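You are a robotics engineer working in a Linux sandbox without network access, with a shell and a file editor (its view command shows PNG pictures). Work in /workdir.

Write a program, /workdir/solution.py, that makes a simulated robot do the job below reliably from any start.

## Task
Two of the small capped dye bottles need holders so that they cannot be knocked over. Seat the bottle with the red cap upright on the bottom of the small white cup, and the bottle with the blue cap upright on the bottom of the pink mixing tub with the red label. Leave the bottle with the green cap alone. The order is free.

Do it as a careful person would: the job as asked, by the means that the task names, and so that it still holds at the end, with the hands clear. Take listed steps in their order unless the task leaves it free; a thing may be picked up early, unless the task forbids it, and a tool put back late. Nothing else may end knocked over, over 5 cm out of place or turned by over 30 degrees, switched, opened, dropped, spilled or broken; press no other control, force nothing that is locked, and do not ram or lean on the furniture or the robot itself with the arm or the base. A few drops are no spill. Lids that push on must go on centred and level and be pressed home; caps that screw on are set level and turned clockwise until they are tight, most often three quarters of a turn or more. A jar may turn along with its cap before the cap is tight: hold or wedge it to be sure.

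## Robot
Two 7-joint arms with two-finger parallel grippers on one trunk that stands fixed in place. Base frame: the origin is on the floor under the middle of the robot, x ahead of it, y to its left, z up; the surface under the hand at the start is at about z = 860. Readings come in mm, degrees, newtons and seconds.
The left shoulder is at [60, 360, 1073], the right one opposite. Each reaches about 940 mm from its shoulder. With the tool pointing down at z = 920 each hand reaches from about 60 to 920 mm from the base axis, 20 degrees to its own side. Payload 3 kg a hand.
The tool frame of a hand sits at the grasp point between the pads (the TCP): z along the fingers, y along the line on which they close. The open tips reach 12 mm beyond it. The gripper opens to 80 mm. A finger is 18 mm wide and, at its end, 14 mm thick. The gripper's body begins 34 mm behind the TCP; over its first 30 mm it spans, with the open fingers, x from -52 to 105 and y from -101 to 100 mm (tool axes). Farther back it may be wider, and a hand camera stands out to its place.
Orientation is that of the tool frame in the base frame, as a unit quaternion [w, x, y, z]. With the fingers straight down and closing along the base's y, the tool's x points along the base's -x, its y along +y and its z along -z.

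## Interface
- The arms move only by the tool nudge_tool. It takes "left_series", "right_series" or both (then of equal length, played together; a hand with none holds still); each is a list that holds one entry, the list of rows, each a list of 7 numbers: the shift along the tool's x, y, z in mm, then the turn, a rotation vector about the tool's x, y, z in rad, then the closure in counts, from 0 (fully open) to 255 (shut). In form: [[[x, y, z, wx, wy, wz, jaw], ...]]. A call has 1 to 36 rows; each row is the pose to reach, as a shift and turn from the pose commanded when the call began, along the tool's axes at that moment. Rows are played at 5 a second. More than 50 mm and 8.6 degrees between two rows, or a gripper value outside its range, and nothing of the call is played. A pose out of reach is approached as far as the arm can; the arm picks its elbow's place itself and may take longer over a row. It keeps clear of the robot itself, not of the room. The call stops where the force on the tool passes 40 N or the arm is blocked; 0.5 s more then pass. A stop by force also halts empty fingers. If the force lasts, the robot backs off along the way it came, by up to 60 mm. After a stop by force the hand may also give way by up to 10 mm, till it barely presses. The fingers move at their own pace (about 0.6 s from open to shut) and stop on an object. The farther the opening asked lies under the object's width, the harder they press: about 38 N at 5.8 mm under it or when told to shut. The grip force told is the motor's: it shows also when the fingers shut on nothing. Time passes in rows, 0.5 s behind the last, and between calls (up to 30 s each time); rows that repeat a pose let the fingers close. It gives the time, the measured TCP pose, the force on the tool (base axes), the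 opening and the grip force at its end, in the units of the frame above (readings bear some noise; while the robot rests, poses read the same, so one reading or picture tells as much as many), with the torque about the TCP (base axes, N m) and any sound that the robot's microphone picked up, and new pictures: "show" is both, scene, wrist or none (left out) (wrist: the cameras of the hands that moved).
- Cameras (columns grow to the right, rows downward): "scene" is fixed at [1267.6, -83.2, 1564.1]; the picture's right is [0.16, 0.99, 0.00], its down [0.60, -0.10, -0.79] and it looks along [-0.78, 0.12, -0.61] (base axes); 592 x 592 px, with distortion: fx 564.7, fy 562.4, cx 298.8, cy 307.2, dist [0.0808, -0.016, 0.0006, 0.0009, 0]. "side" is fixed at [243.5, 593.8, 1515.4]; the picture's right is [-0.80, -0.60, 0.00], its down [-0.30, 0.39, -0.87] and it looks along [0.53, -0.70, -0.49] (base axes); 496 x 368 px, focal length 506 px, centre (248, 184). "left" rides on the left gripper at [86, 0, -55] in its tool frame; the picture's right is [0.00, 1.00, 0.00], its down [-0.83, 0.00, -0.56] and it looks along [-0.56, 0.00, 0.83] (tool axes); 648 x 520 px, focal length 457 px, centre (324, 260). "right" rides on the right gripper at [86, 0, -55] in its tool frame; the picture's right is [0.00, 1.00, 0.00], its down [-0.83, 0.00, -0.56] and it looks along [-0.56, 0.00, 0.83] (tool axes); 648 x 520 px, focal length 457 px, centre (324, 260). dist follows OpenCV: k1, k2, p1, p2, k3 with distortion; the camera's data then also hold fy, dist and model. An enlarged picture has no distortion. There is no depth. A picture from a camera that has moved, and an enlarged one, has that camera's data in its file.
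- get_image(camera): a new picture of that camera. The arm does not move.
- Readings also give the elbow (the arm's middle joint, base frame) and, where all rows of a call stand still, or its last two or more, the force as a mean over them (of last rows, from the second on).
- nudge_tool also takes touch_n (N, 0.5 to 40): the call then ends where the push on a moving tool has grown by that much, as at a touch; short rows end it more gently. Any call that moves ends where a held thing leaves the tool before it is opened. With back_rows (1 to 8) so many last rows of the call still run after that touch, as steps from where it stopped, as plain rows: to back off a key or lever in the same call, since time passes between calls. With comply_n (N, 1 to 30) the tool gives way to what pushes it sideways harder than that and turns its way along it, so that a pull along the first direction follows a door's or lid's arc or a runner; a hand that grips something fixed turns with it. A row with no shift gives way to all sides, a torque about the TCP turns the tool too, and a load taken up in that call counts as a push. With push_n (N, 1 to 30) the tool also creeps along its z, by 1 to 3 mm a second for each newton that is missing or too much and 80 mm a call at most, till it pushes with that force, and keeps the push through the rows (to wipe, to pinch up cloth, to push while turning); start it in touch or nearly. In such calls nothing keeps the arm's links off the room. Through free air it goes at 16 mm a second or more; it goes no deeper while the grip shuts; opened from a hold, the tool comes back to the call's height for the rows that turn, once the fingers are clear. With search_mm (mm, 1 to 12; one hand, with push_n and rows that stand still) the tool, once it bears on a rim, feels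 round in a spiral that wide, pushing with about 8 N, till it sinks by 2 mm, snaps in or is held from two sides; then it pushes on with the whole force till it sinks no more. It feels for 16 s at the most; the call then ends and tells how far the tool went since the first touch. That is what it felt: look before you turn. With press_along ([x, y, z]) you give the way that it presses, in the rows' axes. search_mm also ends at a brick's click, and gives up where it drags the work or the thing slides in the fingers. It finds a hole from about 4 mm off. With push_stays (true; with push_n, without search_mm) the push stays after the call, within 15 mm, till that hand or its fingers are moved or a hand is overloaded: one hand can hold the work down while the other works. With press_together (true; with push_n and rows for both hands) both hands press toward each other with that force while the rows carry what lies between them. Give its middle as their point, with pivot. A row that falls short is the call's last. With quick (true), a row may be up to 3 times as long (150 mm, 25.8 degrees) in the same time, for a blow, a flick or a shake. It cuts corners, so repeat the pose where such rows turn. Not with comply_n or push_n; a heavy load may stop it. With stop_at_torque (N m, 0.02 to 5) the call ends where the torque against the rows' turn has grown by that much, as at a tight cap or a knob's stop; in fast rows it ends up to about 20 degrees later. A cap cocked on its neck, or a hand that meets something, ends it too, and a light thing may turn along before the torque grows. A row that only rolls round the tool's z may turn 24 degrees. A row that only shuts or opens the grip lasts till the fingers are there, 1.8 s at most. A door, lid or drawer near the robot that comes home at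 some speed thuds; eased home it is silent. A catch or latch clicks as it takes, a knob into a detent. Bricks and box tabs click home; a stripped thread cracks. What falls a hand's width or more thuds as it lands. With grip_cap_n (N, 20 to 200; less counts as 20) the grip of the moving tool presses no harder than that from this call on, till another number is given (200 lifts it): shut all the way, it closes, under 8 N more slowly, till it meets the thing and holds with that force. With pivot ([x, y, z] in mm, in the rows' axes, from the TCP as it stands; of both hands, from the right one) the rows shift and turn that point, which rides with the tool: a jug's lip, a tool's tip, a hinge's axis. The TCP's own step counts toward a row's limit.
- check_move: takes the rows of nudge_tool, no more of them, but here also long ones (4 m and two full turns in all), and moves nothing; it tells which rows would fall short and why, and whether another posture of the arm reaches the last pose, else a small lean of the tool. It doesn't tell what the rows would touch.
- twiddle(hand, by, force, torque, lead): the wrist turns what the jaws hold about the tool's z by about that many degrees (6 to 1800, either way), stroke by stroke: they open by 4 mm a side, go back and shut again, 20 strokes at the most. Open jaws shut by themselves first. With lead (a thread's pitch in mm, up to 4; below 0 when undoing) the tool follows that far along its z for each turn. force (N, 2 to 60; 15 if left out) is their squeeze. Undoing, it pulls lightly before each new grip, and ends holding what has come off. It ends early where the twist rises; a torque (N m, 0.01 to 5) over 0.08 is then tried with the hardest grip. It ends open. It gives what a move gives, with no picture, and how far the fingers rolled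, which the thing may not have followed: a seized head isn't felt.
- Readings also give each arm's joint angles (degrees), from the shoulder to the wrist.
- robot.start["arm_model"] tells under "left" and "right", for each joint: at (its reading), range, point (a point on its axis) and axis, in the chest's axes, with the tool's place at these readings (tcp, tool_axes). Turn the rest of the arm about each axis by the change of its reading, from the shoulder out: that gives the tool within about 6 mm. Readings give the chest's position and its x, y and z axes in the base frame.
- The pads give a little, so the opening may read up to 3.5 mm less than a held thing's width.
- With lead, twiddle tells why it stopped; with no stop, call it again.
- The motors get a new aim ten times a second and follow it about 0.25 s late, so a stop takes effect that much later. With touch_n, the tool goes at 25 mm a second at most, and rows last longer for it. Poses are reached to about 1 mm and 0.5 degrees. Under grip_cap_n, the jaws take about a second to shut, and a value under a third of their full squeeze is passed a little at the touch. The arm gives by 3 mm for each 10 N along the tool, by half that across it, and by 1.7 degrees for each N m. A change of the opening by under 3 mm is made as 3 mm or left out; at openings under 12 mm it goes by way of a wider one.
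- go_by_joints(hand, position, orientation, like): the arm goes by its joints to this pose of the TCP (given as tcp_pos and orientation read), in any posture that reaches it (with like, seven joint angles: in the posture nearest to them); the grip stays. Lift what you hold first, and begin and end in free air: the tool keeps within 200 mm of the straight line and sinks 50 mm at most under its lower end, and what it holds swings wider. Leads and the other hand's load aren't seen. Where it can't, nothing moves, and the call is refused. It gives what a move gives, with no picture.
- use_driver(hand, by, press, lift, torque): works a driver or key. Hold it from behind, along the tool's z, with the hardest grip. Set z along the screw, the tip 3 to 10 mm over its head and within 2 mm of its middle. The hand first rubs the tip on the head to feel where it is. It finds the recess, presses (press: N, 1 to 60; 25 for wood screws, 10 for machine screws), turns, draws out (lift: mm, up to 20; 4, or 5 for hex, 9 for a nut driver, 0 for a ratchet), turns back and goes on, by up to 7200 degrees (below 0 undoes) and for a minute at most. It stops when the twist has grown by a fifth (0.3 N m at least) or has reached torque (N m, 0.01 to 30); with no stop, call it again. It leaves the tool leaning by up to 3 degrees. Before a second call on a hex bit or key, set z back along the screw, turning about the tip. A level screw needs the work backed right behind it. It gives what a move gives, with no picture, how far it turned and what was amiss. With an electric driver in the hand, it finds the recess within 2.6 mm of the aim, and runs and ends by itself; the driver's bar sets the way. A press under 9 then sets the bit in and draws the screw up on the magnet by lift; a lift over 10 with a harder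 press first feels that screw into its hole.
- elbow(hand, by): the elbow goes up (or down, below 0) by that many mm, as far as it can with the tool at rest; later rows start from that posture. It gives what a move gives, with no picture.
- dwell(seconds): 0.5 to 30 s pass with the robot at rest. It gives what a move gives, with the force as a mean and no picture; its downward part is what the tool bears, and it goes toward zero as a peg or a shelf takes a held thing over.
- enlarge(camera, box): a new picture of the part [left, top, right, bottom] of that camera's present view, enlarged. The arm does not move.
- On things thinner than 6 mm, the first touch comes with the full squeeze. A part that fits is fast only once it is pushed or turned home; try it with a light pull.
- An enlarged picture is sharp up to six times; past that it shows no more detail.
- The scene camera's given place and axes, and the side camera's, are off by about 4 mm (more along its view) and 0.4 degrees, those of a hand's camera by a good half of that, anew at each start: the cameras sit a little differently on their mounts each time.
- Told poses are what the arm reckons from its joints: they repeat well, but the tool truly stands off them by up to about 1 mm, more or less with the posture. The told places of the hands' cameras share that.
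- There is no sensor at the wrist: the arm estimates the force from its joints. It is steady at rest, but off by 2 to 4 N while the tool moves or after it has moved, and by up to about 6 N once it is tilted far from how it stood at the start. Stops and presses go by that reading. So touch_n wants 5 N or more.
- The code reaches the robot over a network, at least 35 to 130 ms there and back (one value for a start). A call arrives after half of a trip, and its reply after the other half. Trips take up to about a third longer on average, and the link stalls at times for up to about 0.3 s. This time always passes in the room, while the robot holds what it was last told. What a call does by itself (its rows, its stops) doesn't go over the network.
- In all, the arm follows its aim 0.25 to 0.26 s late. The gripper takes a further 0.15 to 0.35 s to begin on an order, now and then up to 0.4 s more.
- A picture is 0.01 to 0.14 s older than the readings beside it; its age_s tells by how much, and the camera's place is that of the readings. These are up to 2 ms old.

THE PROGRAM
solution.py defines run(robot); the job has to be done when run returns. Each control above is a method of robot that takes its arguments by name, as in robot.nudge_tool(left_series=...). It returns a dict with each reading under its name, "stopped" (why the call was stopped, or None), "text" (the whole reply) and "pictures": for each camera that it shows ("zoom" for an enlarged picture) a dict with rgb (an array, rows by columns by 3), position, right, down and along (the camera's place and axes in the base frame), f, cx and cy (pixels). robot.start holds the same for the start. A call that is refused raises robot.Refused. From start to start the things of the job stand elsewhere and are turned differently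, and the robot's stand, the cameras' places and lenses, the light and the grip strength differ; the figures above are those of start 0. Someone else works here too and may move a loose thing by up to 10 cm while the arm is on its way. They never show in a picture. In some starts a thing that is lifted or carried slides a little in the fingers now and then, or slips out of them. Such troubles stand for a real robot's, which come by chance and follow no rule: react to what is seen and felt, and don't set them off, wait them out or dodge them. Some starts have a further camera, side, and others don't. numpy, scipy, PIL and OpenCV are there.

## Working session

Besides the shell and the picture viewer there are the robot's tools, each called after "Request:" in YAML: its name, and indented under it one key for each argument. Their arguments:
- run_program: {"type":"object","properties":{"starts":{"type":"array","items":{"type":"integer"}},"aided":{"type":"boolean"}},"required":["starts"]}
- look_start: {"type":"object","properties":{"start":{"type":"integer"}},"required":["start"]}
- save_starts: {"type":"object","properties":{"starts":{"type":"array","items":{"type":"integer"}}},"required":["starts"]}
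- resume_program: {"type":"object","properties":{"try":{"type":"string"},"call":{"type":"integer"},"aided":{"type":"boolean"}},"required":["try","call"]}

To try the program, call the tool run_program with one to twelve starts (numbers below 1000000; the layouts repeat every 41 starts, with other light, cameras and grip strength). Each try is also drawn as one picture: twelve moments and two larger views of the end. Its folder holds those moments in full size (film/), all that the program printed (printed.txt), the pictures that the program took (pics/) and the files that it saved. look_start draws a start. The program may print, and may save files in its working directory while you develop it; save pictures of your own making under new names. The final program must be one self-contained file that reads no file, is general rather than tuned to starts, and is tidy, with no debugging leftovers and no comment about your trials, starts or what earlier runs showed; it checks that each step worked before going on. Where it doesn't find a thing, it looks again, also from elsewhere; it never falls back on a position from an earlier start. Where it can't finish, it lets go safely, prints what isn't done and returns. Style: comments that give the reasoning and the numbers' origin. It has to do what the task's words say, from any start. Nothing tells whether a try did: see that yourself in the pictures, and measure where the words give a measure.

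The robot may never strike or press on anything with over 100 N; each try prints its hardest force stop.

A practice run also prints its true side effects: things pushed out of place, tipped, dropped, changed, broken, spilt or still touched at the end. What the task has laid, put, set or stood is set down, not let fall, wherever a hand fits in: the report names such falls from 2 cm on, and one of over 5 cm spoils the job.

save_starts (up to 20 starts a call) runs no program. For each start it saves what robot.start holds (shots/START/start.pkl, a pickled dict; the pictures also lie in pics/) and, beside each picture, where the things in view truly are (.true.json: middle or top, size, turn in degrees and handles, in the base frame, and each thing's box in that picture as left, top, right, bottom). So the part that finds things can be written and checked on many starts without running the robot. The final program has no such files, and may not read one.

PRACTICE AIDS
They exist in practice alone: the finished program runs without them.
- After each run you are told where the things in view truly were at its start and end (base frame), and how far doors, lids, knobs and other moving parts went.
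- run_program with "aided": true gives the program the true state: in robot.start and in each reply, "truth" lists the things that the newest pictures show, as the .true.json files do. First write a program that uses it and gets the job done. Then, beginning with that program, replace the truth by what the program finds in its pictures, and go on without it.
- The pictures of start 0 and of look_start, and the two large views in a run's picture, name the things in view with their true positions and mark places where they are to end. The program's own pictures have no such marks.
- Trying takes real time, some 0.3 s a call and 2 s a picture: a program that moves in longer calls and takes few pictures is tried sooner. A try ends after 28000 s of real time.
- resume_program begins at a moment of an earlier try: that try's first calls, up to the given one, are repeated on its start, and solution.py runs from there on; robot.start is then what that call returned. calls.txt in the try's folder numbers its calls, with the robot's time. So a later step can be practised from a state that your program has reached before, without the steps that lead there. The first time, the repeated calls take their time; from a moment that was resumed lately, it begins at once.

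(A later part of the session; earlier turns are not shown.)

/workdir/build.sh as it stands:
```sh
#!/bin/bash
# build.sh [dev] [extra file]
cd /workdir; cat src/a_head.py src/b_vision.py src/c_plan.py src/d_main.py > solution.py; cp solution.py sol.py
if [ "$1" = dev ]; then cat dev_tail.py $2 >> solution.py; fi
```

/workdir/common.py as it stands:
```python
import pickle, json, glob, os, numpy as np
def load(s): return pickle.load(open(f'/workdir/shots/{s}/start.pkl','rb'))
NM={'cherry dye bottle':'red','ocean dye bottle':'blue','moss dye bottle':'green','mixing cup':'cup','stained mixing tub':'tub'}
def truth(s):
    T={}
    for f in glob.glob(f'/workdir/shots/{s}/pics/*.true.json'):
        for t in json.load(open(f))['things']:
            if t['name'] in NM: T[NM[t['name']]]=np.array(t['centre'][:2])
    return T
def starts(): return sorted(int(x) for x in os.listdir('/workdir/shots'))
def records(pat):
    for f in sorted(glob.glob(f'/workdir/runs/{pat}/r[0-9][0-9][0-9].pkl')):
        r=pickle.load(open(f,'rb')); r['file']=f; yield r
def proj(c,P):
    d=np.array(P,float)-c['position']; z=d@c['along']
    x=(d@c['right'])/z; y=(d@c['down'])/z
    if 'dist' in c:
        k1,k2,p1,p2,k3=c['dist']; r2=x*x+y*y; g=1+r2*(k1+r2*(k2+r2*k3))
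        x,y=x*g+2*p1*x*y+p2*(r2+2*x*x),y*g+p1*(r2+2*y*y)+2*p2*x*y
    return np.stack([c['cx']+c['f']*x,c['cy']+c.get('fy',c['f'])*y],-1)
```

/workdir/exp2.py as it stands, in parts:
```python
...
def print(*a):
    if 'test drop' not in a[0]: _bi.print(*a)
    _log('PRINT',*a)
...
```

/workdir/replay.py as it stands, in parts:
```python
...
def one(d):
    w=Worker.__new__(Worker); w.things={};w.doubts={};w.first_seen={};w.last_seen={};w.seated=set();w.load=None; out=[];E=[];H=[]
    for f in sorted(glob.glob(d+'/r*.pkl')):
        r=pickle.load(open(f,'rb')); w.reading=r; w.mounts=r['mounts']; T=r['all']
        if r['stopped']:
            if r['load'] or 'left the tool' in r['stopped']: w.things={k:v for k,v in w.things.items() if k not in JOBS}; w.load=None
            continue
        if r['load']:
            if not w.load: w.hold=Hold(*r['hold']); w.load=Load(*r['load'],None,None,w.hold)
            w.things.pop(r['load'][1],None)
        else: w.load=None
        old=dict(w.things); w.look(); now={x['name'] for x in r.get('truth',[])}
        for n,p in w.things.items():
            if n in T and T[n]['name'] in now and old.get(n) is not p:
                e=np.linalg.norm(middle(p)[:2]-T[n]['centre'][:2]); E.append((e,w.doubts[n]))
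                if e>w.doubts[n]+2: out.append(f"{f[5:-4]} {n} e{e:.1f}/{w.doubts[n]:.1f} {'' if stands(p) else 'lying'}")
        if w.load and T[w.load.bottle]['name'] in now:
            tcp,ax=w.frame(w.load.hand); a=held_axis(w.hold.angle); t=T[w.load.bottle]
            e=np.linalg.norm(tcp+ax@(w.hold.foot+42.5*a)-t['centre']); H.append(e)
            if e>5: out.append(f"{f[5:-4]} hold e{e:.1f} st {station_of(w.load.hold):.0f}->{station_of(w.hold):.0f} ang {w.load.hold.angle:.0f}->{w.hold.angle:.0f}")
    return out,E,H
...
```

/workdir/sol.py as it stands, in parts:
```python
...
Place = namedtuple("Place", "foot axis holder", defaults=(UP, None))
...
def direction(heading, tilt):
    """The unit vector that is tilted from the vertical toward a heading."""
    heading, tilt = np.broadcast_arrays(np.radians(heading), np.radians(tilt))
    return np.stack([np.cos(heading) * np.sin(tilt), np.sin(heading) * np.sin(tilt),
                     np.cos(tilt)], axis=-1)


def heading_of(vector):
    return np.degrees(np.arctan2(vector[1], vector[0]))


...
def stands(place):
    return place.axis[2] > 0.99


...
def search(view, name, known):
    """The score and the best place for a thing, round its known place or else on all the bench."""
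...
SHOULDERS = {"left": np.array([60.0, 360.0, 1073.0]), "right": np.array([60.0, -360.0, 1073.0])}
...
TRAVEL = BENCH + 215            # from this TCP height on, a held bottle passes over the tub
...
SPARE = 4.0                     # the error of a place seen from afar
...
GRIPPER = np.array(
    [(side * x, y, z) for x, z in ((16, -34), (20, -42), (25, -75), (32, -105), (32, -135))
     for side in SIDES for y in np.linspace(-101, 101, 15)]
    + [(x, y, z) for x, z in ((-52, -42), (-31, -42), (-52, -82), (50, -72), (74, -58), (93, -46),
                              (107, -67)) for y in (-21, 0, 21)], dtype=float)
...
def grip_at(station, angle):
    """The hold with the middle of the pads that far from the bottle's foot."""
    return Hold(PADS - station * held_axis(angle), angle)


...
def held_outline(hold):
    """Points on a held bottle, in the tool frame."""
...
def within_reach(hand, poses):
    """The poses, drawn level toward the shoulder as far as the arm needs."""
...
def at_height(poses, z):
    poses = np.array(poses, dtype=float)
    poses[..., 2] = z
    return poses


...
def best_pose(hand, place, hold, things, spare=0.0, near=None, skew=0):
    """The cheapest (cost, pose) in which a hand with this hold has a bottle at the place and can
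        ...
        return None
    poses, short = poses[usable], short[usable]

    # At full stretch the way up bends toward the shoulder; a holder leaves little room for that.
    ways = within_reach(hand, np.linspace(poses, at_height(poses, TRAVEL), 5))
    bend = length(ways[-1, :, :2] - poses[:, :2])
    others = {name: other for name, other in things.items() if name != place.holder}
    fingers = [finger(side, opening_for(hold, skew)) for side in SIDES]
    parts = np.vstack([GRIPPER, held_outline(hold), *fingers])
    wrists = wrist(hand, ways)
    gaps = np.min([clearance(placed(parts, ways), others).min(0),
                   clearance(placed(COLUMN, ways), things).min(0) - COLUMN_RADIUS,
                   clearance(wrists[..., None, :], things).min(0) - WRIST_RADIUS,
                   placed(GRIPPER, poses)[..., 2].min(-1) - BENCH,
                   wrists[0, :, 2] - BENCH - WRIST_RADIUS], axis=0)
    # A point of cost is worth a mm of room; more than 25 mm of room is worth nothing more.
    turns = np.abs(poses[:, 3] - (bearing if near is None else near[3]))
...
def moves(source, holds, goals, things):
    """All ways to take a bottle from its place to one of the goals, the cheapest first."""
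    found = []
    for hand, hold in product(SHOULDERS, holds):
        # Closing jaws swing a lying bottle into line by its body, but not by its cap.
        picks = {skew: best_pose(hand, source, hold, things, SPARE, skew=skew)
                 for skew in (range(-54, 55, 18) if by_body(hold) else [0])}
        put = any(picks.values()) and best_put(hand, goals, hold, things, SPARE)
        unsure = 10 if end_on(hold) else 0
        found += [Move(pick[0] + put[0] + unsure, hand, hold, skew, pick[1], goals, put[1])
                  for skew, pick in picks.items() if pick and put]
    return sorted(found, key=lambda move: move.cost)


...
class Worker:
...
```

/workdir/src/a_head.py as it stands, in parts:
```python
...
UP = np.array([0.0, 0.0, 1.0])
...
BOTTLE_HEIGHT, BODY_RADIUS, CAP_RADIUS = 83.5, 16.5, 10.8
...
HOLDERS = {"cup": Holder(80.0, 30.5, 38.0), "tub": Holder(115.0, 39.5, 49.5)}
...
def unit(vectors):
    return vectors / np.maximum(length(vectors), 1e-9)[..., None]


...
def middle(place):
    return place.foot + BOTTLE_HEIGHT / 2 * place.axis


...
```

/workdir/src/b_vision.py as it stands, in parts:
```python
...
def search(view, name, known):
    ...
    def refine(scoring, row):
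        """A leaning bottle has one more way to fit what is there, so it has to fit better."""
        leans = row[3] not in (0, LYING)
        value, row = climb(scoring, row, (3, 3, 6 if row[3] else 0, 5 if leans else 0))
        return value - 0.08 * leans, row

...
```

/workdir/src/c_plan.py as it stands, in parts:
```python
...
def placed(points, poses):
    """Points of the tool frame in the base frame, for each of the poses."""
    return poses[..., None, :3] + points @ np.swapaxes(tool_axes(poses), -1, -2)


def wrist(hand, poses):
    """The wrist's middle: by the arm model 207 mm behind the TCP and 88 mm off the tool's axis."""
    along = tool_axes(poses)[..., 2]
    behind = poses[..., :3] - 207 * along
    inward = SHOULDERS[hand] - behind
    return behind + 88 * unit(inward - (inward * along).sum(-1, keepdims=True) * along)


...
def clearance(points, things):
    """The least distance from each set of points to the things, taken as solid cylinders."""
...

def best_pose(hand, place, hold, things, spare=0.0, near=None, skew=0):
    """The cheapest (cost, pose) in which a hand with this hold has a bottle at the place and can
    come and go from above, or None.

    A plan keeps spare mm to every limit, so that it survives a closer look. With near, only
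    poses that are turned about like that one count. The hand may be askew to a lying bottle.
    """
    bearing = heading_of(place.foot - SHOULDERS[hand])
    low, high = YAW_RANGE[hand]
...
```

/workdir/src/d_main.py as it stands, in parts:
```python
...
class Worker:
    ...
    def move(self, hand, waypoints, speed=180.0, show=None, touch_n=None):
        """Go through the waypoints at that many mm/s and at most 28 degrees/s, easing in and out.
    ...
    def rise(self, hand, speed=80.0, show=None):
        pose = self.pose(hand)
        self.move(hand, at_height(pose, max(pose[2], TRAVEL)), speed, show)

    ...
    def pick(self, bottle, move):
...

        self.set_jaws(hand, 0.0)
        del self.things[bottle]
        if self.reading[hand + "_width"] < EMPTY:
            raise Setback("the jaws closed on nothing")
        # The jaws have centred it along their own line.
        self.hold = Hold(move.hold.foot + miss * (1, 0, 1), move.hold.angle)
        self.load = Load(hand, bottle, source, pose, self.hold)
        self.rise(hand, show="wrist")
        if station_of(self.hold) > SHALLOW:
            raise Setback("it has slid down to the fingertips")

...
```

```bash
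cd /workdir && sed -i 's/return value - 0.08 \* leans, row/return value - 0.1 * leans, row/' src/b_vision.py && ./build.sh && sed -i "s/{'' if stands(p) else 'lying'}/tilt {np.degrees(np.arccos(p.axis[2])):.0f}/; s/if e>w.doubts\[n\]+2:/if e>w.doubts[n]+2 or 0.05<p.axis[2]<0.9999:/" replay.py && nproc && time python replay.py 011 012
```

```text
2
012_start50/r040 hold e5.5 st 72->72 ang 55->55
012_start51/r022 hold e5.5 st 25->25 ang 114->114
012_start51/r023 hold e6.0 st 25->25 ang 114->114
012_start54/r017 blue e6.8/4.4 tilt 94
012_start54/r019 hold e7.9 st 25->25 ang 104->104
012_start54/r020 hold e8.9 st 25->25 ang 104->104
012_start54/r048 hold e5.4 st 44->44 ang -65->-65
544 [ 1.4  3.5 14.7 16.4] 107 [1.4 4.2 7.8 8.9]
real	4m18.281s
user	8m24.099s
sys	0m4.414s
```

```bash
cd /workdir && grep -n "" runs/016_start64/calls.txt | sed -n '1,3p;150,185p' | cut -c1-160; grep -n "carry" runs/016_start64/log.txt | tail -2 | cut -c1-200
```

```text
1:1 2.4 s nudge_tool
2:2 8.0 s nudge_tool
3:3 12.9 s nudge_tool
150:150 466.6 s nudge_tool
151:151 469.3 s nudge_tool
152:152 471.9 s nudge_tool
153:153 473.7 s nudge_tool
154:154 477.7 s nudge_tool
155:155 483.3 s nudge_tool
156:156 487.1 s nudge_tool
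157:157 490.9 s nudge_tool
158:158 494.6 s nudge_tool
159:159 498.3 s nudge_tool
160:160 504.0 s nudge_tool
161:161 509.2 s nudge_tool
162:162 513.4 s nudge_tool
163:163 517.5 s nudge_tool
164:164 520.6 s nudge_tool
165:165 523.8 s nudge_tool
166:166 527.3 s nudge_tool
167:167 529.6 s nudge_tool
168:168 533.5 s nudge_tool
169:169 539.0 s nudge_tool
170:170 542.7 s nudge_tool
171:171 546.4 s nudge_tool
172:172 550.0 s nudge_tool
173:173 553.9 s nudge_tool
174:174 559.2 s nudge_tool
175:175 564.7 s nudge_tool
176:176 568.4 s nudge_tool
177:177 572.2 s nudge_tool
178:178 575.9 s nudge_tool
179:179 578.4 s nudge_tool
180:180 582.1 s nudge_tool
181:181 587.7 s nudge_tool
182:182 591.3 s nudge_tool
183:183 595.0 s nudge_tool
184:184 598.8 s nudge_tool
185:185 602.6 s nudge_tool
178: 393.7 n103 r53 carry right [737, -159, 1074, -14, 55] w25.2 F2.4 
228: 471.9 n131 r70 carry right [716, -298, 1075, 5, 0] w0.0 F0.6 stopped in row 9 (right hand): the held thing left the tool; heard: thud
```

```bash
cd /workdir && cat > exp3.py <<'EOF'

# ---- practice only: a resumed start lacks some pictures ----
_init=Worker.__init__
def init(self,robot):
    for h in SHOULDERS:
        if h not in robot.start['pictures']: robot.start['pictures'].update(robot.get_image(camera=h)['pictures'])
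    _init(self,robot)
Worker.__init__=init
EOF
./build.sh dev exp3.py
```

```text
(no output)
```

Request:
resume_program:
  try: "016_start64"
  call: 170
  aided: true

```text
start 64: the program ran to its end; ended at 563 s after 7 calls; force stops 0; side effects: none; picture: runs/017_start64/film.png
truly, at the start (base frame, mm): cherry dye bottle middle [823.0, -243.0, 902.0], turned 81.0 degrees; mixing cup middle [631.0, -55.0, 900.0], turned -7.0 degrees; ocean dye bottle middle [653.0, -225.0, 902.0], turned 106.0 degrees; stained mixing tub middle [715.0, -350.0, 918.0], turned -42.0 degrees
truly, at the end (base frame, mm): cherry dye bottle middle [630.0, -56.0, 906.0], turned 85.0 degrees; mixing cup middle [631.0, -55.0, 900.0], turned -7.0 degrees; ocean dye bottle middle [716.0, -280.0, 904.0], turned -151.0 degrees; stained mixing tub middle [715.0, -352.0, 918.0], turned -43.0 degrees
truly, parts that move: frets drawer slides from 0 (shut) to 320 (open) mm: 0 at the start, 0 to 0 on the way, 0 at the end; tuners drawer slides from 0 (shut) to 320 (open) mm: 0 at the start, 0 to 0 on the way, 0 at the end; bridges drawer slides from 0 (shut) to 320 (open) mm: 0 at the start, 0 to 0 on the way, 0 at the end; plates drawer slides from 0 (shut) to 320 (open) mm: 0 at the start, 0 to 0 on the way, 0 at the end; nuts drawer slides from 0 (shut) to 320 (open) mm: 0 at the start, 0 to 0 on the way, 0 at the end; knobs drawer slides from 0 (shut) to 320 (open) mm: 0 at the start, 0 to 0 on the way, 0 at the end
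Not done: the blue bottle isn't in the tub; no hand can get it there.
```

```bash
cd /workdir && cat runs/017_start64/log.txt | cut -c1-250; cat > t_lp.py <<'EOF'
from sol import *
things={'tub':Place(np.array([715,-352,860.])),'cup':Place(np.array([631,-55,860.])),'green':Place(np.array([730,-490,860.]))}
ax=direction(-99,24); src=Place(np.array([716,-280,904.])-41.75*ax,ax)
for hand in SHOULDERS:
  for st in (25,44,72):
    o=[]
    for ang in range(-100,130,10):
        for skew in ((-36,-18,0,18,36)):
            f=best_pose(hand,src,grip_at(st,ang),things,SPARE,skew=skew)
            if f: o.append((ang,skew,round(f[0])))
    print(hand,st,o)
EOF
python t_lp.py
```

```text
 545.5 n1 r1 survey left [519, 280, 1330, 0, 0] w79.6 F1.4 
      look 3.2s cup e0.6/12 NEW[630, -55], tub e9.1/40 NEW[717, -361], green NEW[703, -527] seated []
 550.0 n2 r2 survey right [520, -280, 1330, 0, 0] w79.6 F0.2 
      look 1.5s cup e2.4/10, tub e1.9/7 NEW[714, -351], green NEW[698, -516], blue e2.1/15 NEW[714, -279] lying -96 seated ['red']
 553.3 n3 r3 survey left [520, 280, 1330, 0, 0] w79.6 F1.2 
      look 1.2s cup e2.4/10 seated ['red']
 555.7 n4 r4 survey right [520, -280, 1331, 0, 0] w79.6 F0.5 
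      look 1.8s cup e2.7/10, tub e1.3/7, green, blue e2.5/14 seated ['red']
 559.4 n5 r5 survey left [520, 280, 1330, 0, 0] w79.6 F1.3 
      look 2.1s cup e0.8/12 seated []
 562.7 n6 r6 survey right [520, -280, 1330, 0, 0] w79.6 F-0.3 
      look 1.7s cup e2.2/10, tub e1.4/7, green, blue e2.0/15 seated ['red']
PRINT Not done: the blue bottle isn't in the tub; no hand can get it there.
left 25 []
left 44 []
left 72 []
right 25 []
right 44 []
right 72 []
```

```bash
cd /workdir && cat evall.py
```

```text
from common import *
import time, sol, sys
from sol import *
from multiprocessing import Pool
def scen(k):
    rng=np.random.default_rng(k); s=k%30
    T=truth(s); things={n:Place(np.r_[p,860.]) for n,p in T.items()}
    if 'green' not in T: things['green']=Place(np.r_[700,T['tub'][1]-150,860.])
    feet=np.array([p.foot[:2] for p in things.values()]); c=feet.mean(0)
    area=((max(c[0]-40,feet[:,0].min()+25),max(feet[:,1].min()-200,-560)),(min(c[0]+40,feet[:,0].max()-25),min(feet[:,1].max()+200,560)))
    b='red' if rng.random()<.5 else 'blue'
    if b=='blue': del things['red']
    o=things.pop(b).foot
    while True:
        hd=rng.uniform(-180,180); ax=direction(hd,94); m=o+direction(hd+rng.normal()*40,90)*rng.uniform(20,90); m[2]=873.5
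        p=Place(m-42*ax,ax)
        th={n:(q if n not in HOLDERS else q) for n,q in things.items()}
        pts=p.foot+np.linspace(5,80,8)[:,None]*ax; rad=np.linspace(17,11,8)
        if all((length((pts-q.foot)[:,:2])-rad).min()>(HOLDERS[n].foot_radius+2 if n in HOLDERS else 18) for n,q in things.items()) and m[0]>feet[:,0].min()-40: break
    return s,b,p,things,area,hd
def one(k):
    s,b,p,things,area,hd=scen(k); t=time.time()
    ms=[]
    for m in plan(p,JOBS[b],things,area):
        ms.append(m)
        if len(ms)>=3: break
    kind='NONE' if not ms else 'stand' if stands(ms[0].goals[0][1]) else 'lay'
    gap=min((length(((p.foot+np.linspace(5,80,8)[:,None]*p.axis)-q.foot)[:,:2])).min()-(HOLDERS[n].foot_radius if n in HOLDERS else 17.5) for n,q in things.items())
    return k,kind,len(ms),middle(p)[:2].round(),round(hd),round(gap),round(time.time()-t,1),ms[0].cost if ms else 0
if __name__=='__main__':
    with Pool(2) as P: R=P.map(one,range(int(sys.argv[1])))
    for kind in('stand','lay','NONE'): print(kind,sum(r[1]==kind for r in R),'few',sum(r[1]==kind and r[2]<3 for r in R),'tmax',max([r[6] for r in R if r[1]==kind],default=0))
    print(np.percentile([r[7] for r in R if r[1]!='NONE'],[10,50,90,97]).round())
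    for r in R:
        if r[1]=='NONE': print(r[0],r[3:6])
```

```bash
cd /workdir && ./build.sh && echo BASE && time python evall.py 400 && python - <<'EOF'
s=open('sol.py').read()
s=s.replace("parts = np.vstack([GRIPPER, held_outline(hold), *fingers])","parts = np.vstack([GRIPPER, *fingers] + ([held_outline(hold)] if stands(place) or not PICK[0] else []))")
s=s.replace("        picks = {skew: best_pose","        PICK[0]=True\n        picks = {skew: best_pose").replace("        put = any(picks.values())","        PICK[0]=False\n        put = any(picks.values())")
s+="\nPICK=[False]\n"
open('sol.py','w').write(s)
EOF
echo NOOUTLINE && python evall.py 400
```

```text
BASE
Still running in the background as job /tmp/bash_jobs.1000/f175b4828f3a (pid 5149).
```

```bash
cat /tmp/bash_jobs.1000/f175b4828f3a/stdout /tmp/bash_jobs.1000/f175b4828f3a/stderr; ps aux | grep evall | head
```

```text
BASE
stand 155 few 0 tmax 11.8
lay 225 few 8 tmax 8.8
NONE 20 few 20 tmax 1.4
[ 34.  55.  93. 120.]
44 (array([723.,  20.]), -87, 25)
60 (array([715., -80.]), -170, 19)
84 (array([ 588., -141.]), 144, 27)
87 (array([692.,  95.]), 102, 29)
121 (array([872., -89.]), -73, 141)
128 (array([ 744., -522.]), 71, 23)
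160 (array([927., -39.]), 32, 138)
174 (array([ 566., -119.]), 120, 22)
181 (array([902., -59.]), 32, 144)
218 (array([ 727., -489.]), 121, 25)
220 (array([ 846., -114.]), -115, 25)
244 (array([758., -97.]), -127, 23)
248 (array([ 754., -474.]), 83, 21)
337 (array([792.,  76.]), -75, 24)
340 (array([928., -21.]), 23, 157)
341 (array([ 821., -243.]), -2, 46)
353 (array([ 698., -281.]), -161, 31)
365 (array([886., -17.]), 96, 177)
387 (array([ 913., -117.]), -46, 173)
393 (array([ 728., -233.]), -78, 19)
NOOUTLINE
stand 155 few 0 tmax 11.4
lay 231 few 11 tmax 6.5
NONE 14 few 14 tmax 1.2
[ 34.  55.  97. 127.]
44 (array([723.,  20.]), -87, 25)
84 (array([ 588., -141.]), 144, 27)
121 (array([872., -89.]), -73, 141)
160 (array([927., -39.]), 32, 138)
174 (array([ 566., -119.]), 120, 22)
181 (array([902., -59.]), 32, 144)
220 (array([ 846., -114.]), -115, 25)
244 (array([758., -97.]), -127, 23)
248 (array([ 754., -474.]), 83, 21)
340 (array([928., -21.]), 23, 157)
341 (array([ 821., -243.]), -2, 46)
353 (array([ 698., -281.]), -161, 31)
365 (array([886., -17.]), 96, 177)
387 (array([ 913., -117.]), -46, 173)

real	10m50.298s
user	19m51.406s
sys	0m50.587s
agent     5519  0.0  0.0   4320  2656 ?        S    01:34   0:00 grep evall
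```

```bash
cd /workdir && python - <<'EOF'
p='src/c_plan.py'; s=open(p).read()
s=s.replace('''def best_pose(hand, place''','''def way_out(place, things):
    """The level shift that frees a bottle from under a holder's rim, which overhangs by 10 mm."""
    spine = np.linspace(place.foot, place.foot + BOTTLE_HEIGHT * place.axis, 5)
    for name in HOLDERS.keys() & things.keys():
        if clearance(spine, {name: things[name]}) < BODY_RADIUS + SPARE:
            return 18 * unit((middle(place) - things[name].foot) * (1, 1, 0))
    return np.zeros(3)


def best_pose(hand, place''')
s=s.replace('''    parts = np.vstack([GRIPPER, held_outline(hold), *fingers])
    wrists = wrist(hand, ways)
    gaps = np.min([clearance(placed(parts, ways), others).min(0),
''','''    bottles, wrists = placed(held_outline(hold), ways) + way_out(place, others), wrist(hand, ways)
    gaps = np.min([clearance(placed(np.vstack([GRIPPER, *fingers]), ways), others).min(0),
                   clearance(bottles, others).min(0),
''')
open(p,'w').write(s)
p='src/d_main.py'; s=open(p).read()
s=s.replace('''        self.rise(hand, show="wrist")
        if station_of''','''        shift = way_out(source, self.things)
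        if shift.any():
            self.move(hand, pose + (*(shift + 6 * UP), 0, 0), 40)
        self.rise(hand, show="wrist")
        if station_of''')
open(p,'w').write(s)
EOF
./build.sh dev exp3.py; awk 'length>100' src/*.py; python t_lp.py; cat > t_none.py <<'EOF'
from evall import *
with Pool(2) as P:
    for r in P.map(one,[44,60,84,87,128,174,218,220,244,248,337,341,353,393]): print(r)
EOF
python t_none.py
```

```text
left 25 []
left 44 []
left 72 []
right 25 [(-80, -18, 31), (-80, 0, 26), (-80, 18, 31), (-80, 36, 48), (-70, -18, 29), (-70, 0, 21), (-70, 18, 26), (-70, 36, 46), (-60, -18, 30), (-60, 0, 25), (-60, 18, 30), (-60, 36, 45), (60, 18, 26), (60, 36, 43)]
right 44 [(-90, 0, 31), (-80, 0, 26), (-80, 18, 31), (-70, 0, 25), (-70, 18, 30), (-60, 0, 24), (-60, 18, 28), (-50, 0, 22), (-50, 18, 27), (60, 18, 33), (70, 18, 30)]
right 72 []
(44, 'NONE', 0, array([723.,  20.]), -87, 25, 1.0, 0)
(60, 'lay', 1, array([715., -80.]), -170, 19, 1.1, np.float64(138.06018621545996))
(84, 'NONE', 0, array([ 588., -141.]), 144, 27, 1.2, 0)
(87, 'NONE', 0, array([692.,  95.]), 102, 29, 0.9, 0)
(128, 'NONE', 0, array([ 744., -522.]), 71, 23, 0.8, 0)
(174, 'NONE', 0, array([ 566., -119.]), 120, 22, 1.2, 0)
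(218, 'NONE', 0, array([ 727., -489.]), 121, 25, 0.9, 0)
(220, 'NONE', 0, array([ 846., -114.]), -115, 25, 0.6, 0)
(244, 'NONE', 0, array([758., -97.]), -127, 23, 0.9, 0)
(248, 'NONE', 0, array([ 754., -474.]), 83, 21, 0.8, 0)
(337, 'NONE', 0, array([792.,  76.]), -75, 24, 0.8, 0)
(341, 'NONE', 0, array([ 821., -243.]), -2, 46, 0.7, 0)
(353, 'NONE', 0, array([ 698., -281.]), -161, 31, 0.8, 0)
(393, 'NONE', 0, array([ 728., -233.]), -78, 19, 0.8, 0)
```

Request:
resume_program:
  try: "016_start64"
  call: 170
  aided: true

```text
start 64: the program ran to its end; ended at 611 s after 65 calls; force stops 0; side effects: none; picture: runs/018_start64/film.png
truly, at the start (base frame, mm): cherry dye bottle middle [823.0, -243.0, 902.0], turned 81.0 degrees; mixing cup middle [631.0, -55.0, 900.0], turned -7.0 degrees; ocean dye bottle middle [653.0, -225.0, 902.0], turned 106.0 degrees; stained mixing tub middle [715.0, -350.0, 918.0], turned -42.0 degrees
truly, at the end (base frame, mm): cherry dye bottle middle [630.0, -56.0, 906.0], turned 85.0 degrees; mixing cup middle [631.0, -55.0, 900.0], turned -7.0 degrees; ocean dye bottle middle [716.0, -280.0, 904.0], turned -151.0 degrees; stained mixing tub middle [715.0, -352.0, 918.0], turned -43.0 degrees
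truly, parts that move: frets drawer slides from 0 (shut) to 320 (open) mm: 0 at the start, 0 to 0 on the way, 0 at the end; bridges drawer slides from 0 (shut) to 320 (open) mm: 0 at the start, 0 to 0 on the way, 0 at the end
Setback with the blue bottle: it doesn't show under the hand.
Setback with the blue bottle: it doesn't show under the hand.
Not done: the blue bottle isn't in the tub; no hand can get it there.
```

```bash
cd /workdir && cat runs/018_start64/log.txt | cut -c1-230 | sed -n 1,60p; cat showr.py
```

```text
 545.5 n1 r1 survey left [519, 280, 1330, 0, 0] w79.6 F1.4 
      look 3.6s cup e0.8/12 NEW[630, -56], tub e9.3/40 NEW[717, -361], green NEW[703, -527] seated []
 550.3 n2 r2 survey right [520, -280, 1330, 0, 0] w79.6 F0.3 
      look 1.6s cup e2.6/10, tub e1.5/7 NEW[714, -351], green NEW[698, -516], blue e1.7/16 NEW[714, -279] lying -96 seated ['red']
 556.5 n3 r- make_room left [420, 500, 1249, 0, 0] w79.6 F1.4 
MOVE blue stand right cost 57 st 44 ang -45 skew 0 [714, -279, 911, 84, -21] [654, 92, 907, 122, -45] 2.0s
 561.5 n4 r3 pick right [714, -278, 975, 84, -21] w47.6 F2.3 
      look 1.0s tub e1.3/5 seated ['red']
PRINT Setback with the blue bottle: it doesn't show under the hand.
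 565.0 n5 r- withdraw/rise right [714, -278, 1076, 84, -21] w47.6 F-0.8 
 569.0 n6 r4 find right [635, -291, 1149, 7, 0] w79.6 F1.2 
      look 1.4s tub e1.1/4, green e2.3/12, blue e1.3/8 NEW[715, -280] lying -98 seated ['red']
   no reach right [715, -278, 910, 100, -36] [654, 93, 906, 122, -60] right hand would fall short: row 12, 13, 14, 15, 16, 17 (row 12: joint 1 at its end (1 is at the shoulder); short by 7.0 mm and 1.0 degrees; another posture of 
   no reach right [715, -278, 910, 82, -41] [653, 93, 906, 122, -65] right hand would fall short: row 11, 12, 13, 14, 15, 16, 17 (row 11: joint 1 at its end (1 is at the shoulder); short by 19.0 mm and 2.0 degrees; another posture
   no reach right [715, -278, 910, 100, -41] [653, 93, 906, 122, -65] right hand would fall short: row 12, 13, 14, 15, 16, 17 (row 12: joint 1 at its end (1 is at the shoulder); short by 19.0 mm and 2.0 degrees; another posture of
   no reach right [716, -270, 892, 82, -50] [669, 148, 879, 30, 20] right hand would fall short: row 10, 11, 12, 13, 14, 15, 16, 17 (row 10: joint 1 at its end (1 is at the shoulder); short by 31.0 mm and 6.0 degrees; another post
   no reach right [715, -277, 909, 82, -60] [653, 139, 877, 30, 10] right hand would fall short: row 10, 11, 12, 13, 14, 15, 16, 17 (row 10: joint 1 at its end (1 is at the shoulder); short by 52.0 mm and 10.0 degrees; another pos
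   no reach right [715, -278, 909, 82, -50] [652, 138, 877, 30, 20] right hand would fall short: row 10, 11, 12, 13, 14, 15, 16, 17 (row 10: joint 1 at its end (1 is at the shoulder); short by 15.0 mm and 3.0 degrees; another post
   no reach right [716, -270, 892, 100, -50] [669, 148, 879, 30, 20] right hand would fall short: row 11, 12, 13, 14, 15, 16, 17 (row 11: joint 1 at its end (1 is at the shoulder); short by 29.0 mm and 7.0 degrees; another posture
   no reach right [715, -278, 910, -80, 40] [652, 92, 877, 150, -30] right hand would fall short: row 8, 9, 14, 15, 16, 17 (row 8: joint 2, 7 at its end (1 is at the shoulder); short by 69.0 mm and 0.0 degrees; another posture of 
   no reach right [716, -269, 892, 82, -60] [669, 148, 879, 30, 10] right hand would fall short: row 6, 7, 10, 11, 12, 13, 14, 15, 16, 17 (row 6: joint 1 at its end (1 is at the shoulder); short by 14.0 mm and 12.0 degrees; anothe
   no reach right [716, -270, 892, 64, -50] [669, 148, 879, 30, 20] right hand would fall short: row 6, 7, 8, 9, 10, 11, 12, 13, 14, 15, 16, 17 (row 6: joint 1 at its end (1 is at the shoulder); short by 14.0 mm and 9.0 degrees; a
   no reach right [716, -270, 893, -80, 40] [670, 140, 878, 180, -30] right hand would fall short: row 8, 9, 14, 15, 16, 17 (row 8: joint 2, 7 at its end (1 is at the shoulder); short by 89.0 mm and 0.0 degrees; another posture of
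   no reach right [715, -278, 909, -80, 50] [652, 140, 877, 180, -20] right hand would fall short: row 8, 14, 15, 16, 17 (row 8: joint 2, 7 at its end (1 is at the shoulder); short by 32.0 mm and 1.0 degrees; another posture of th
   no reach right [715, -277, 909, 100, -60] [653, 139, 877, 30, 10] right hand would fall short: row 11, 12, 13, 14, 15, 16, 17 (row 11: joint 1 at its end (1 is at the shoulder); short by 50.0 mm and 12.0 degrees; another postur
   no reach right [715, -278, 909, 100, -50] [652, 138, 877, 30, 20] right hand would fall short: row 11, 12, 13, 14, 15, 16, 17 (row 11: joint 1 at its end (1 is at the shoulder); short by 10.0 mm and 2.0 degrees; another posture
   no reach right [716, -269, 892, 64, -60] [669, 148, 879, 30, 10] right hand would fall short: row 5, 6, 7, 8, 9, 10, 11, 12, 13, 14, 15, 16, 17 (row 5: joint 1 at its end (1 is at the shoulder); short by 12.0 mm and 9.0 degrees
   no reach right [716, -269, 892, 100, -60] [669, 148, 879, 30, 10] right hand would fall short: row 11, 12, 13, 14, 15, 16, 17 (row 11: joint 1 at its end (1 is at the shoulder); short by 61.0 mm and 14.0 degrees; another postur
   no reach right [716, -270, 893, 82, -40] [668, 147, 878, 30, 30] right hand would fall short: row 15, 16, 17 (row 15: joint 1 at its end (1 is at the shoulder); short by 35.0 mm and 7.0 degrees; another posture of the arm reach
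   no reach right [716, -270, 893, -62, 40] [670, 140, 878, 180, -30] right hand would fall short: row 14, 15, 16, 17 (row 14: joint 1 at its end (1 is at the shoulder); short by 53.0 mm and 32.0 degrees; another posture of the ar
   no reach right [716, -270, 893, 100, -40] [668, 147, 878, 30, 30] right hand would fall short: row 15, 16, 17 (row 15: joint 1 at its end (1 is at the shoulder); short by 32.0 mm and 7.0 degrees; another posture of the arm reac
   no reach right [716, -270, 893, 64, -40] [668, 147, 878, 30, 30] right hand would fall short: row 7, 9, 10, 11, 12, 15, 16, 17 (row 7: joint 1 at its end (1 is at the shoulder); short by 4.0 mm and 2.0 degrees; another posture 
   no reach right [715, -278, 910, 100, -40] [652, 138, 877, 30, 30] right hand would fall short: row 16, 17 (row 16: joint 1 at its end (1 is at the shoulder); short by 41.0 mm and 9.0 degrees; another posture of the arm reaches 
   no reach right [716, -270, 892, 118, -50] [669, 148, 879, 30, 20] right hand would fall short: row 12, 13, 14, 15, 16, 17 (row 12: joint 1 at its end (1 is at the shoulder); short by 49.0 mm and 13.0 degrees; another posture of
   no reach right [716, -270, 893, 118, -40] [668, 147, 878, 30, 30] right hand would fall short: row 15, 16, 17 (row 15: joint 1 at its end (1 is at the shoulder); short by 30.0 mm and 8.0 degrees; another posture of the arm reac
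 576.8 n7 r5 survey right [520, -279, 1330, 0, 0] w79.6 F-0.6 
      look 1.5s cup e2.9/10, tub e1.1/4, green e3.8/12, blue e1.3/8 seated ['red']
 581.0 n8 r6 survey left [521, 280, 1330, 0, 0] w79.6 F-0.2 
      look 0.9s cup e2.9/10 seated ['red']
 586.5 n9 r- make_room left [421, 501, 1249, 0, 0] w79.6 F0.7 
MOVE blue stand right cost 57 st 44 ang -45 skew 0 [715, -279, 911, 82, -21] [654, 92, 907, 122, -45] 2.0s
 591.2 n10 r7 pick right [714, -279, 975, 82, -21] w47.6 F1.5 
      look 0.9s tub e1.1/4 seated ['red']
PRINT Setback with the blue bottle: it doesn't show under the hand.
 594.5 n11 r- withdraw/rise right [713, -280, 1074, 82, -21] w47.6 F-1.4 
 598.3 n12 r8 find right [635, -289, 1150, 7, 0] w79.6 F-1.1 
      look 1.4s tub e1.5/5, green e3.8/12, blue e1.5/8 NEW[716, -279] lying -96 seated ['red']
   no reach right [716, -278, 910, 102, -25] [654, 93, 907, 122, -50] right hand would fall short: row 13, 14, 15, 16, 17 (row 13: joint 1 at its end (1 is at the shoulder); short by 35.0 mm and 3.0 degrees; another posture of the
   no reach right [716, -278, 910, 102, -30] [654, 93, 906, 122, -55] right hand would fall short: row 13, 14, 15, 16, 17 (row 13: joint 1 at its end (1 is at the shoulder); short by 46.0 mm and 4.0 degrees; another posture of the
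   no reach right [716, -277, 910, 102, -35] [654, 93, 906, 122, -60] right hand would fall short: row 12, 13, 14, 15, 16, 17 (row 12: joint 1 at its end (1 is at the shoulder); short by 4.0 mm and 0.0 degrees; another posture of 
   no reach right [716, -277, 910, 102, -40] [653, 93, 906, 122, -65] right hand would fall short: row 12, 13, 14, 15, 16, 17 (row 12: joint 1 at its end (1 is at the shoulder); short by 15.0 mm and 1.0 degrees; another posture of
   no reach right [717, -269, 892, 84, -49] [669, 148, 879, 30, 20] right hand would fall short: row 10, 11, 12, 13, 14, 15, 16, 17 (row 10: joint 1 at its end (1 is at the shoulder); short by 24.0 mm and 4.0 degrees; another post
   no reach right [716, -276, 909, 84, -59] [653, 139, 877, 30, 10] right hand would fall short: row 10, 11, 12, 13, 14, 15, 16, 17 (row 10: joint 1 at its end (1 is at the shoulder); short by 45.0 mm and 9.0 degrees; another post
   no reach right [716, -277, 909, 84, -49] [652, 138, 877, 30, 20] right hand would fall short: row 10, 11, 12, 13, 14, 15, 16, 17 (row 10: joint 1 at its end (1 is at the shoulder); short by 8.0 mm and 1.0 degrees; another postu
   no reach right [717, -269, 892, 102, -49] [669, 148, 879, 30, 20] right hand would fall short: row 11, 12, 13, 14, 15, 16, 17 (row 11: joint 1 at its end (1 is at the shoulder); short by 24.0 mm and 6.0 degrees; another posture
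   no reach right [717, -269, 893, -78, 39] [670, 140, 878, 180, -30] right hand would fall short: row 8, 9, 14, 15, 16, 17 (row 8: joint 2, 7 at its end (1 is at the shoulder); short by 78.0 mm and 0.0 degrees; another posture of
   no reach right [717, -268, 892, 84, -59] [669, 148, 879, 30, 10] right hand would fall short: row 6, 10, 11, 12, 13, 14, 15, 16, 17 (row 6: joint 1 at its end (1 is at the shoulder); short by 8.0 mm and 7.0 degrees; another pos
   no reach right [717, -269, 892, 66, -49] [669, 148, 879, 30, 20] right hand would fall short: row 6, 7, 8, 9, 10, 11, 12, 13, 14, 15, 16, 17 (row 6: joint 1 at its end (1 is at the shoulder); short by 12.0 mm and 8.0 degrees; a
   no reach right [716, -277, 910, -78, 39] [652, 92, 877, 150, -30] right hand would fall short: row 8, 9, 14, 15, 16, 17 (row 8: joint 2, 7 at its end (1 is at the shoulder); short by 53.0 mm and 1.0 degrees; another posture of 
   no reach right [716, -277, 909, -78, 49] [652, 140, 877, 180, -20] right hand would fall short: row 8, 14, 15, 16, 17 (row 8: joint 2, 7 at its end (1 is at the shoulder); short by 28.0 mm and 0.0 degrees; another posture of th
import sys,pickle,numpy as np,cv2
from PIL import Image
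from sol import *
ims=[]
for a in sys.argv[1:]:
    f,name=a.split(':'); r=pickle.load(open(f'runs/{f}.pkl','rb'))
    w=Worker.__new__(Worker); w.reading=r; w.mounts=r['mounts']; w.load=None
    if r['load']: w.hold=Hold(*r['hold']); w.load=Load(*r['load'],None,None,w.hold)
    c=[c for c in r['pictures'] if c in SHOULDERS][0]; v=w.view(c); im=r['pictures'][c]['rgb'].copy()
    t=r['all'][name]; k=Place(np.r_[t['centre'][:2],860.])
    s,p=search(v,name,k); print(a,round(s,2),p and p.foot.round(),p and p.axis.round(2),t['centre'],t['tilt'])
    for q,col in((p,(0,255,0)),(k,(255,255,0))):
        if q is None: continue
        for h in np.linspace(0,83,8):
            u,x=v.project(q.foot+h*q.axis); cv2.circle(im,(int(u),int(x)),3,col,-1)
    ims.append(cv2.resize(im,(486,390)))
Image.fromarray(np.hstack(ims)).save('view/t.png')
```

```bash
cd /workdir && python - <<'EOF'
import pickle,glob,numpy as np,re
r=pickle.load(open(sorted(glob.glob('shots/*/start.pkl'))[0],'rb'))
for j in r['arm_model']['right']['joints'] if 'joints' in r['arm_model']['right'] else r['arm_model']['right'].items(): print(j)
from sol import *
# all moves logged, reachable or not, against the wrist's bearing
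rows=[]
for f in glob.glob('runs/01[1-8]*/log.txt'):
    for l in open(f):
        ok=l.startswith('MOVE'); nr='no reach' in l
        if not(ok or nr): continue
        hand='left' if ' left ' in l[:30] else 'right'
        ps=[np.array(eval(x),float) for x in re.findall(r'\[[-0-9, ]+\]',l)[:2]]
        if len(ps)<2: continue
        sg=-np.sign(SHOULDERS[hand][1])
        b=[sg*heading_of(wrist(hand,within_reach(hand,q))-SHOULDERS[hand]) for p in ps for q in (p,at_height(p,TRAVEL))]
        why=re.search(r'joint ([0-9, ]+) at',l)
        rows.append((round(max(b)),round(min(b)),'ok' if ok else 'J'+(why.group(1) if why else '?')))
from collections import Counter
print(sorted(Counter((r[0]//2*2,r[2]) for r in rows if r[0]>25).items()))
print(Counter(r[2] for r in rows))
print(sorted(Counter((r[0]//5*5,r[2]) for r in rows if r[0]<=25 and r[2]!='ok').items()))
EOF
```

```text
('at', [5.82, 0.8, 3.99, 92.71, -0.12, 86.52, 9.85])
('range', [[-164.0, 164.0], [-99.0, 99.0], [-164.0, 164.0], [6.0, 174.0], [-164.0, 164.0], [-33.0, 179.0], [-209.0, 119.0]])
('point', [[60.0, -360.0, 0.0], [60.0, -360.0, 0.0], [64.4, -359.6, 316.0], [145.7, -345.5, 314.8], [528.3, -279.4, 373.7], [528.3, -279.4, 373.7], [615.0, -264.5, 266.7]])
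('axis', [[0.0, 0.0, 1.0], [-0.1014, 0.9948, 0.0], [0.0139, 0.0014, 0.9999], [-0.1703, 0.9854, 0.001], [0.9835, 0.1701, -0.0611], [-0.1704, 0.9854, -0.0011], [-0.0002, -0.0011, -1.0]])
('slides', [False, False, False, False, False, False, False])
('tcp', [615.0, -264.6, 166.7])
('tool_axes', [[-1.0, 0.0007, 0.0002], [0.0007, 1.0, -0.0011], [-0.0002, -0.0011, -1.0]])
[((26, 'ok'), 20), ((28, 'ok'), 25), ((30, 'ok'), 8), ((32, 'ok'), 7), ((34, 'J7'), 1), ((34, 'J?'), 1), ((34, 'ok'), 12), ((36, 'J7'), 2), ((36, 'ok'), 20), ((38, 'ok'), 6), ((40, 'J1'), 33), ((40, 'J7'), 5), ((40, 'ok'), 6), ((42, 'J?'), 3), ((42, 'ok'), 11), ((44, 'J1'), 2), ((44, 'J2, 7'), 6), ((44, 'ok'), 2), ((46, 'J?'), 1), ((46, 'ok'), 1), ((48, 'ok'), 3), ((50, 'J1'), 1), ((50, 'ok'), 2), ((52, 'J1'), 6), ((52, 'ok'), 1)]
Counter({'ok': 316, 'J1': 42, 'J7': 15, 'J?': 7, 'J2, 7': 6})
[((-20, 'J7'), 2), ((-15, 'J7'), 1), ((-5, 'J7'), 3), ((10, 'J?'), 1), ((15, 'J7'), 1), ((20, 'J?'), 1)]
```

```bash
cd /workdir && python - <<'EOF'
import pickle,glob,numpy as np
for f in sorted(glob.glob('runs/018_start64/r*.pkl')):
    r=pickle.load(open(f,'rb')); print(f[-8:],np.round(r['right_joint angles']).astype(int),np.round(r['right_elbow']).astype(int),np.round(r['right_tcp_pos']).astype(int))
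for d in sorted(glob.glob('runs/01[456]*')):
    J=np.array([[r['left_joint angles'],r['right_joint angles']] for r in (pickle.load(open(f,'rb')) for f in sorted(glob.glob(d+'/r*.pkl')))])
    print(d[5:],len(J),'j1',J[:,:,0].min(0).round(),J[:,:,0].max(0).round(),'j3',J[:,:,2].min(0).round(),J[:,:,2].max(0).round(),'end',J[-1,:,0].round())
EOF
```

```text
r001.pkl [ 132   20 -136   94   14  100   -2] [  66 -281 1390] [ 520 -280 1329]
r002.pkl [ 132   20 -135   94   14  100   -2] [  69 -283 1390] [ 520 -280 1330]
r003.pkl [ 150  -42 -124   90  -53   82  -46] [ 309 -424 1275] [ 714 -278  975]
r004.pkl [ 122   -7 -112  103   -7   74    5] [ 162 -379 1383] [ 635 -291 1149]
r005.pkl [ 123   24 -130   94   18  101   -6] [  69 -260 1384] [ 520 -279 1330]
r006.pkl [ 123   24 -130   94   18  101   -6] [  70 -260 1384] [ 520 -279 1330]
r007.pkl [ 150  -43 -124   89  -52   82  -45] [ 309 -424 1274] [ 714 -279  975]
r008.pkl [ 124   -7 -113  103   -7   74    5] [ 163 -378 1382] [ 635 -289 1150]
r009.pkl [ 124   24 -130   94   18  101   -6] [  70 -261 1384] [ 520 -280 1329]
r010.pkl [ 124   24 -130   94   18  101   -6] [  70 -261 1384] [ 520 -280 1329]
014_start57 37 j1 [-38. -16.] [ 6. 34.] j3 [ -7. -21.] [17.  5.] end [-3. 13.]
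014_start58 90 j1 [-31.   6.] [38. 34.] j3 [-12. -22.] [56.  5.] end [-0. 16.]
014_start59 43 j1 [-11.   1.] [58. 41.] j3 [-30. -18.] [15. 22.] end [29.  8.]
014_start60 54 j1 [-14. -12.] [32. 43.] j3 [-11. -24.] [23. 13.] end [ 3. 20.]
014_start61 74 j1 [ -2. -15.] [45. 32.] j3 [-18. -24.] [ 6. 17.] end [ 7. 12.]
014_start62 74 j1 [ 16. -17.] [ 49. 147.] j3 [ -43. -138.] [12. 19.] end [49. 99.]
014_start63 104 j1 [-22.   7.] [36. 52.] j3 [-12. -31.] [25.  5.] end [ 4. 30.]
014_start64 56 j1 [  2. -10.] [23. 49.] j3 [-17. -26.] [ 9. 28.] end [10. 26.]
015_start65 66 j1 [ 4. -4.] [102.  35.] j3 [-75. -26.] [16. 18.] end [93. 35.]
015_start66 38 j1 [-11.  -5.] [25. 49.] j3 [-12. -44.] [13. 13.] end [-2. 49.]
015_start67 61 j1 [-24. -18.] [11. 57.] j3 [ -3. -47.] [33. 26.] end [-12.  57.]
015_start68 69 j1 [ -3. -29.] [29. 32.] j3 [-24. -58.] [ 8. 14.] end [ 8. 10.]
015_start69 38 j1 [4. 1.] [46. 78.] j3 [-43. -62.] [14.  6.] end [46. 77.]
015_start70 77 j1 [-3. -6.] [ 31. 149.] j3 [ -23. -140.] [14. 12.] end [ 31. 141.]
015_start83 43 j1 [-28. -85.] [23. 24.] j3 [-26. -36.] [ 51. 124.] end [ 18. -85.]
015_start85 61 j1 [-36. -38.] [24. 60.] j3 [-22. -48.] [66. 51.] end [-0. 60.]
016_start64 118 j1 [-44.  -4.] [ 23. 158.] j3 [ -17. -143.] [78. 15.] end [  1. 140.]
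016_start67 84 j1 [-10. -45.] [11. 53.] j3 [ -8. -47.] [19. 50.] end [ 5. 53.]
016_start68 61 j1 [  -4. -104.] [28. 25.] j3 [-20. -24.] [ 10. 124.] end [  6. -84.]
016_start70 61 j1 [-3. -6.] [30. 54.] j3 [-24. -48.] [14. 12.] end [30. 54.]
```

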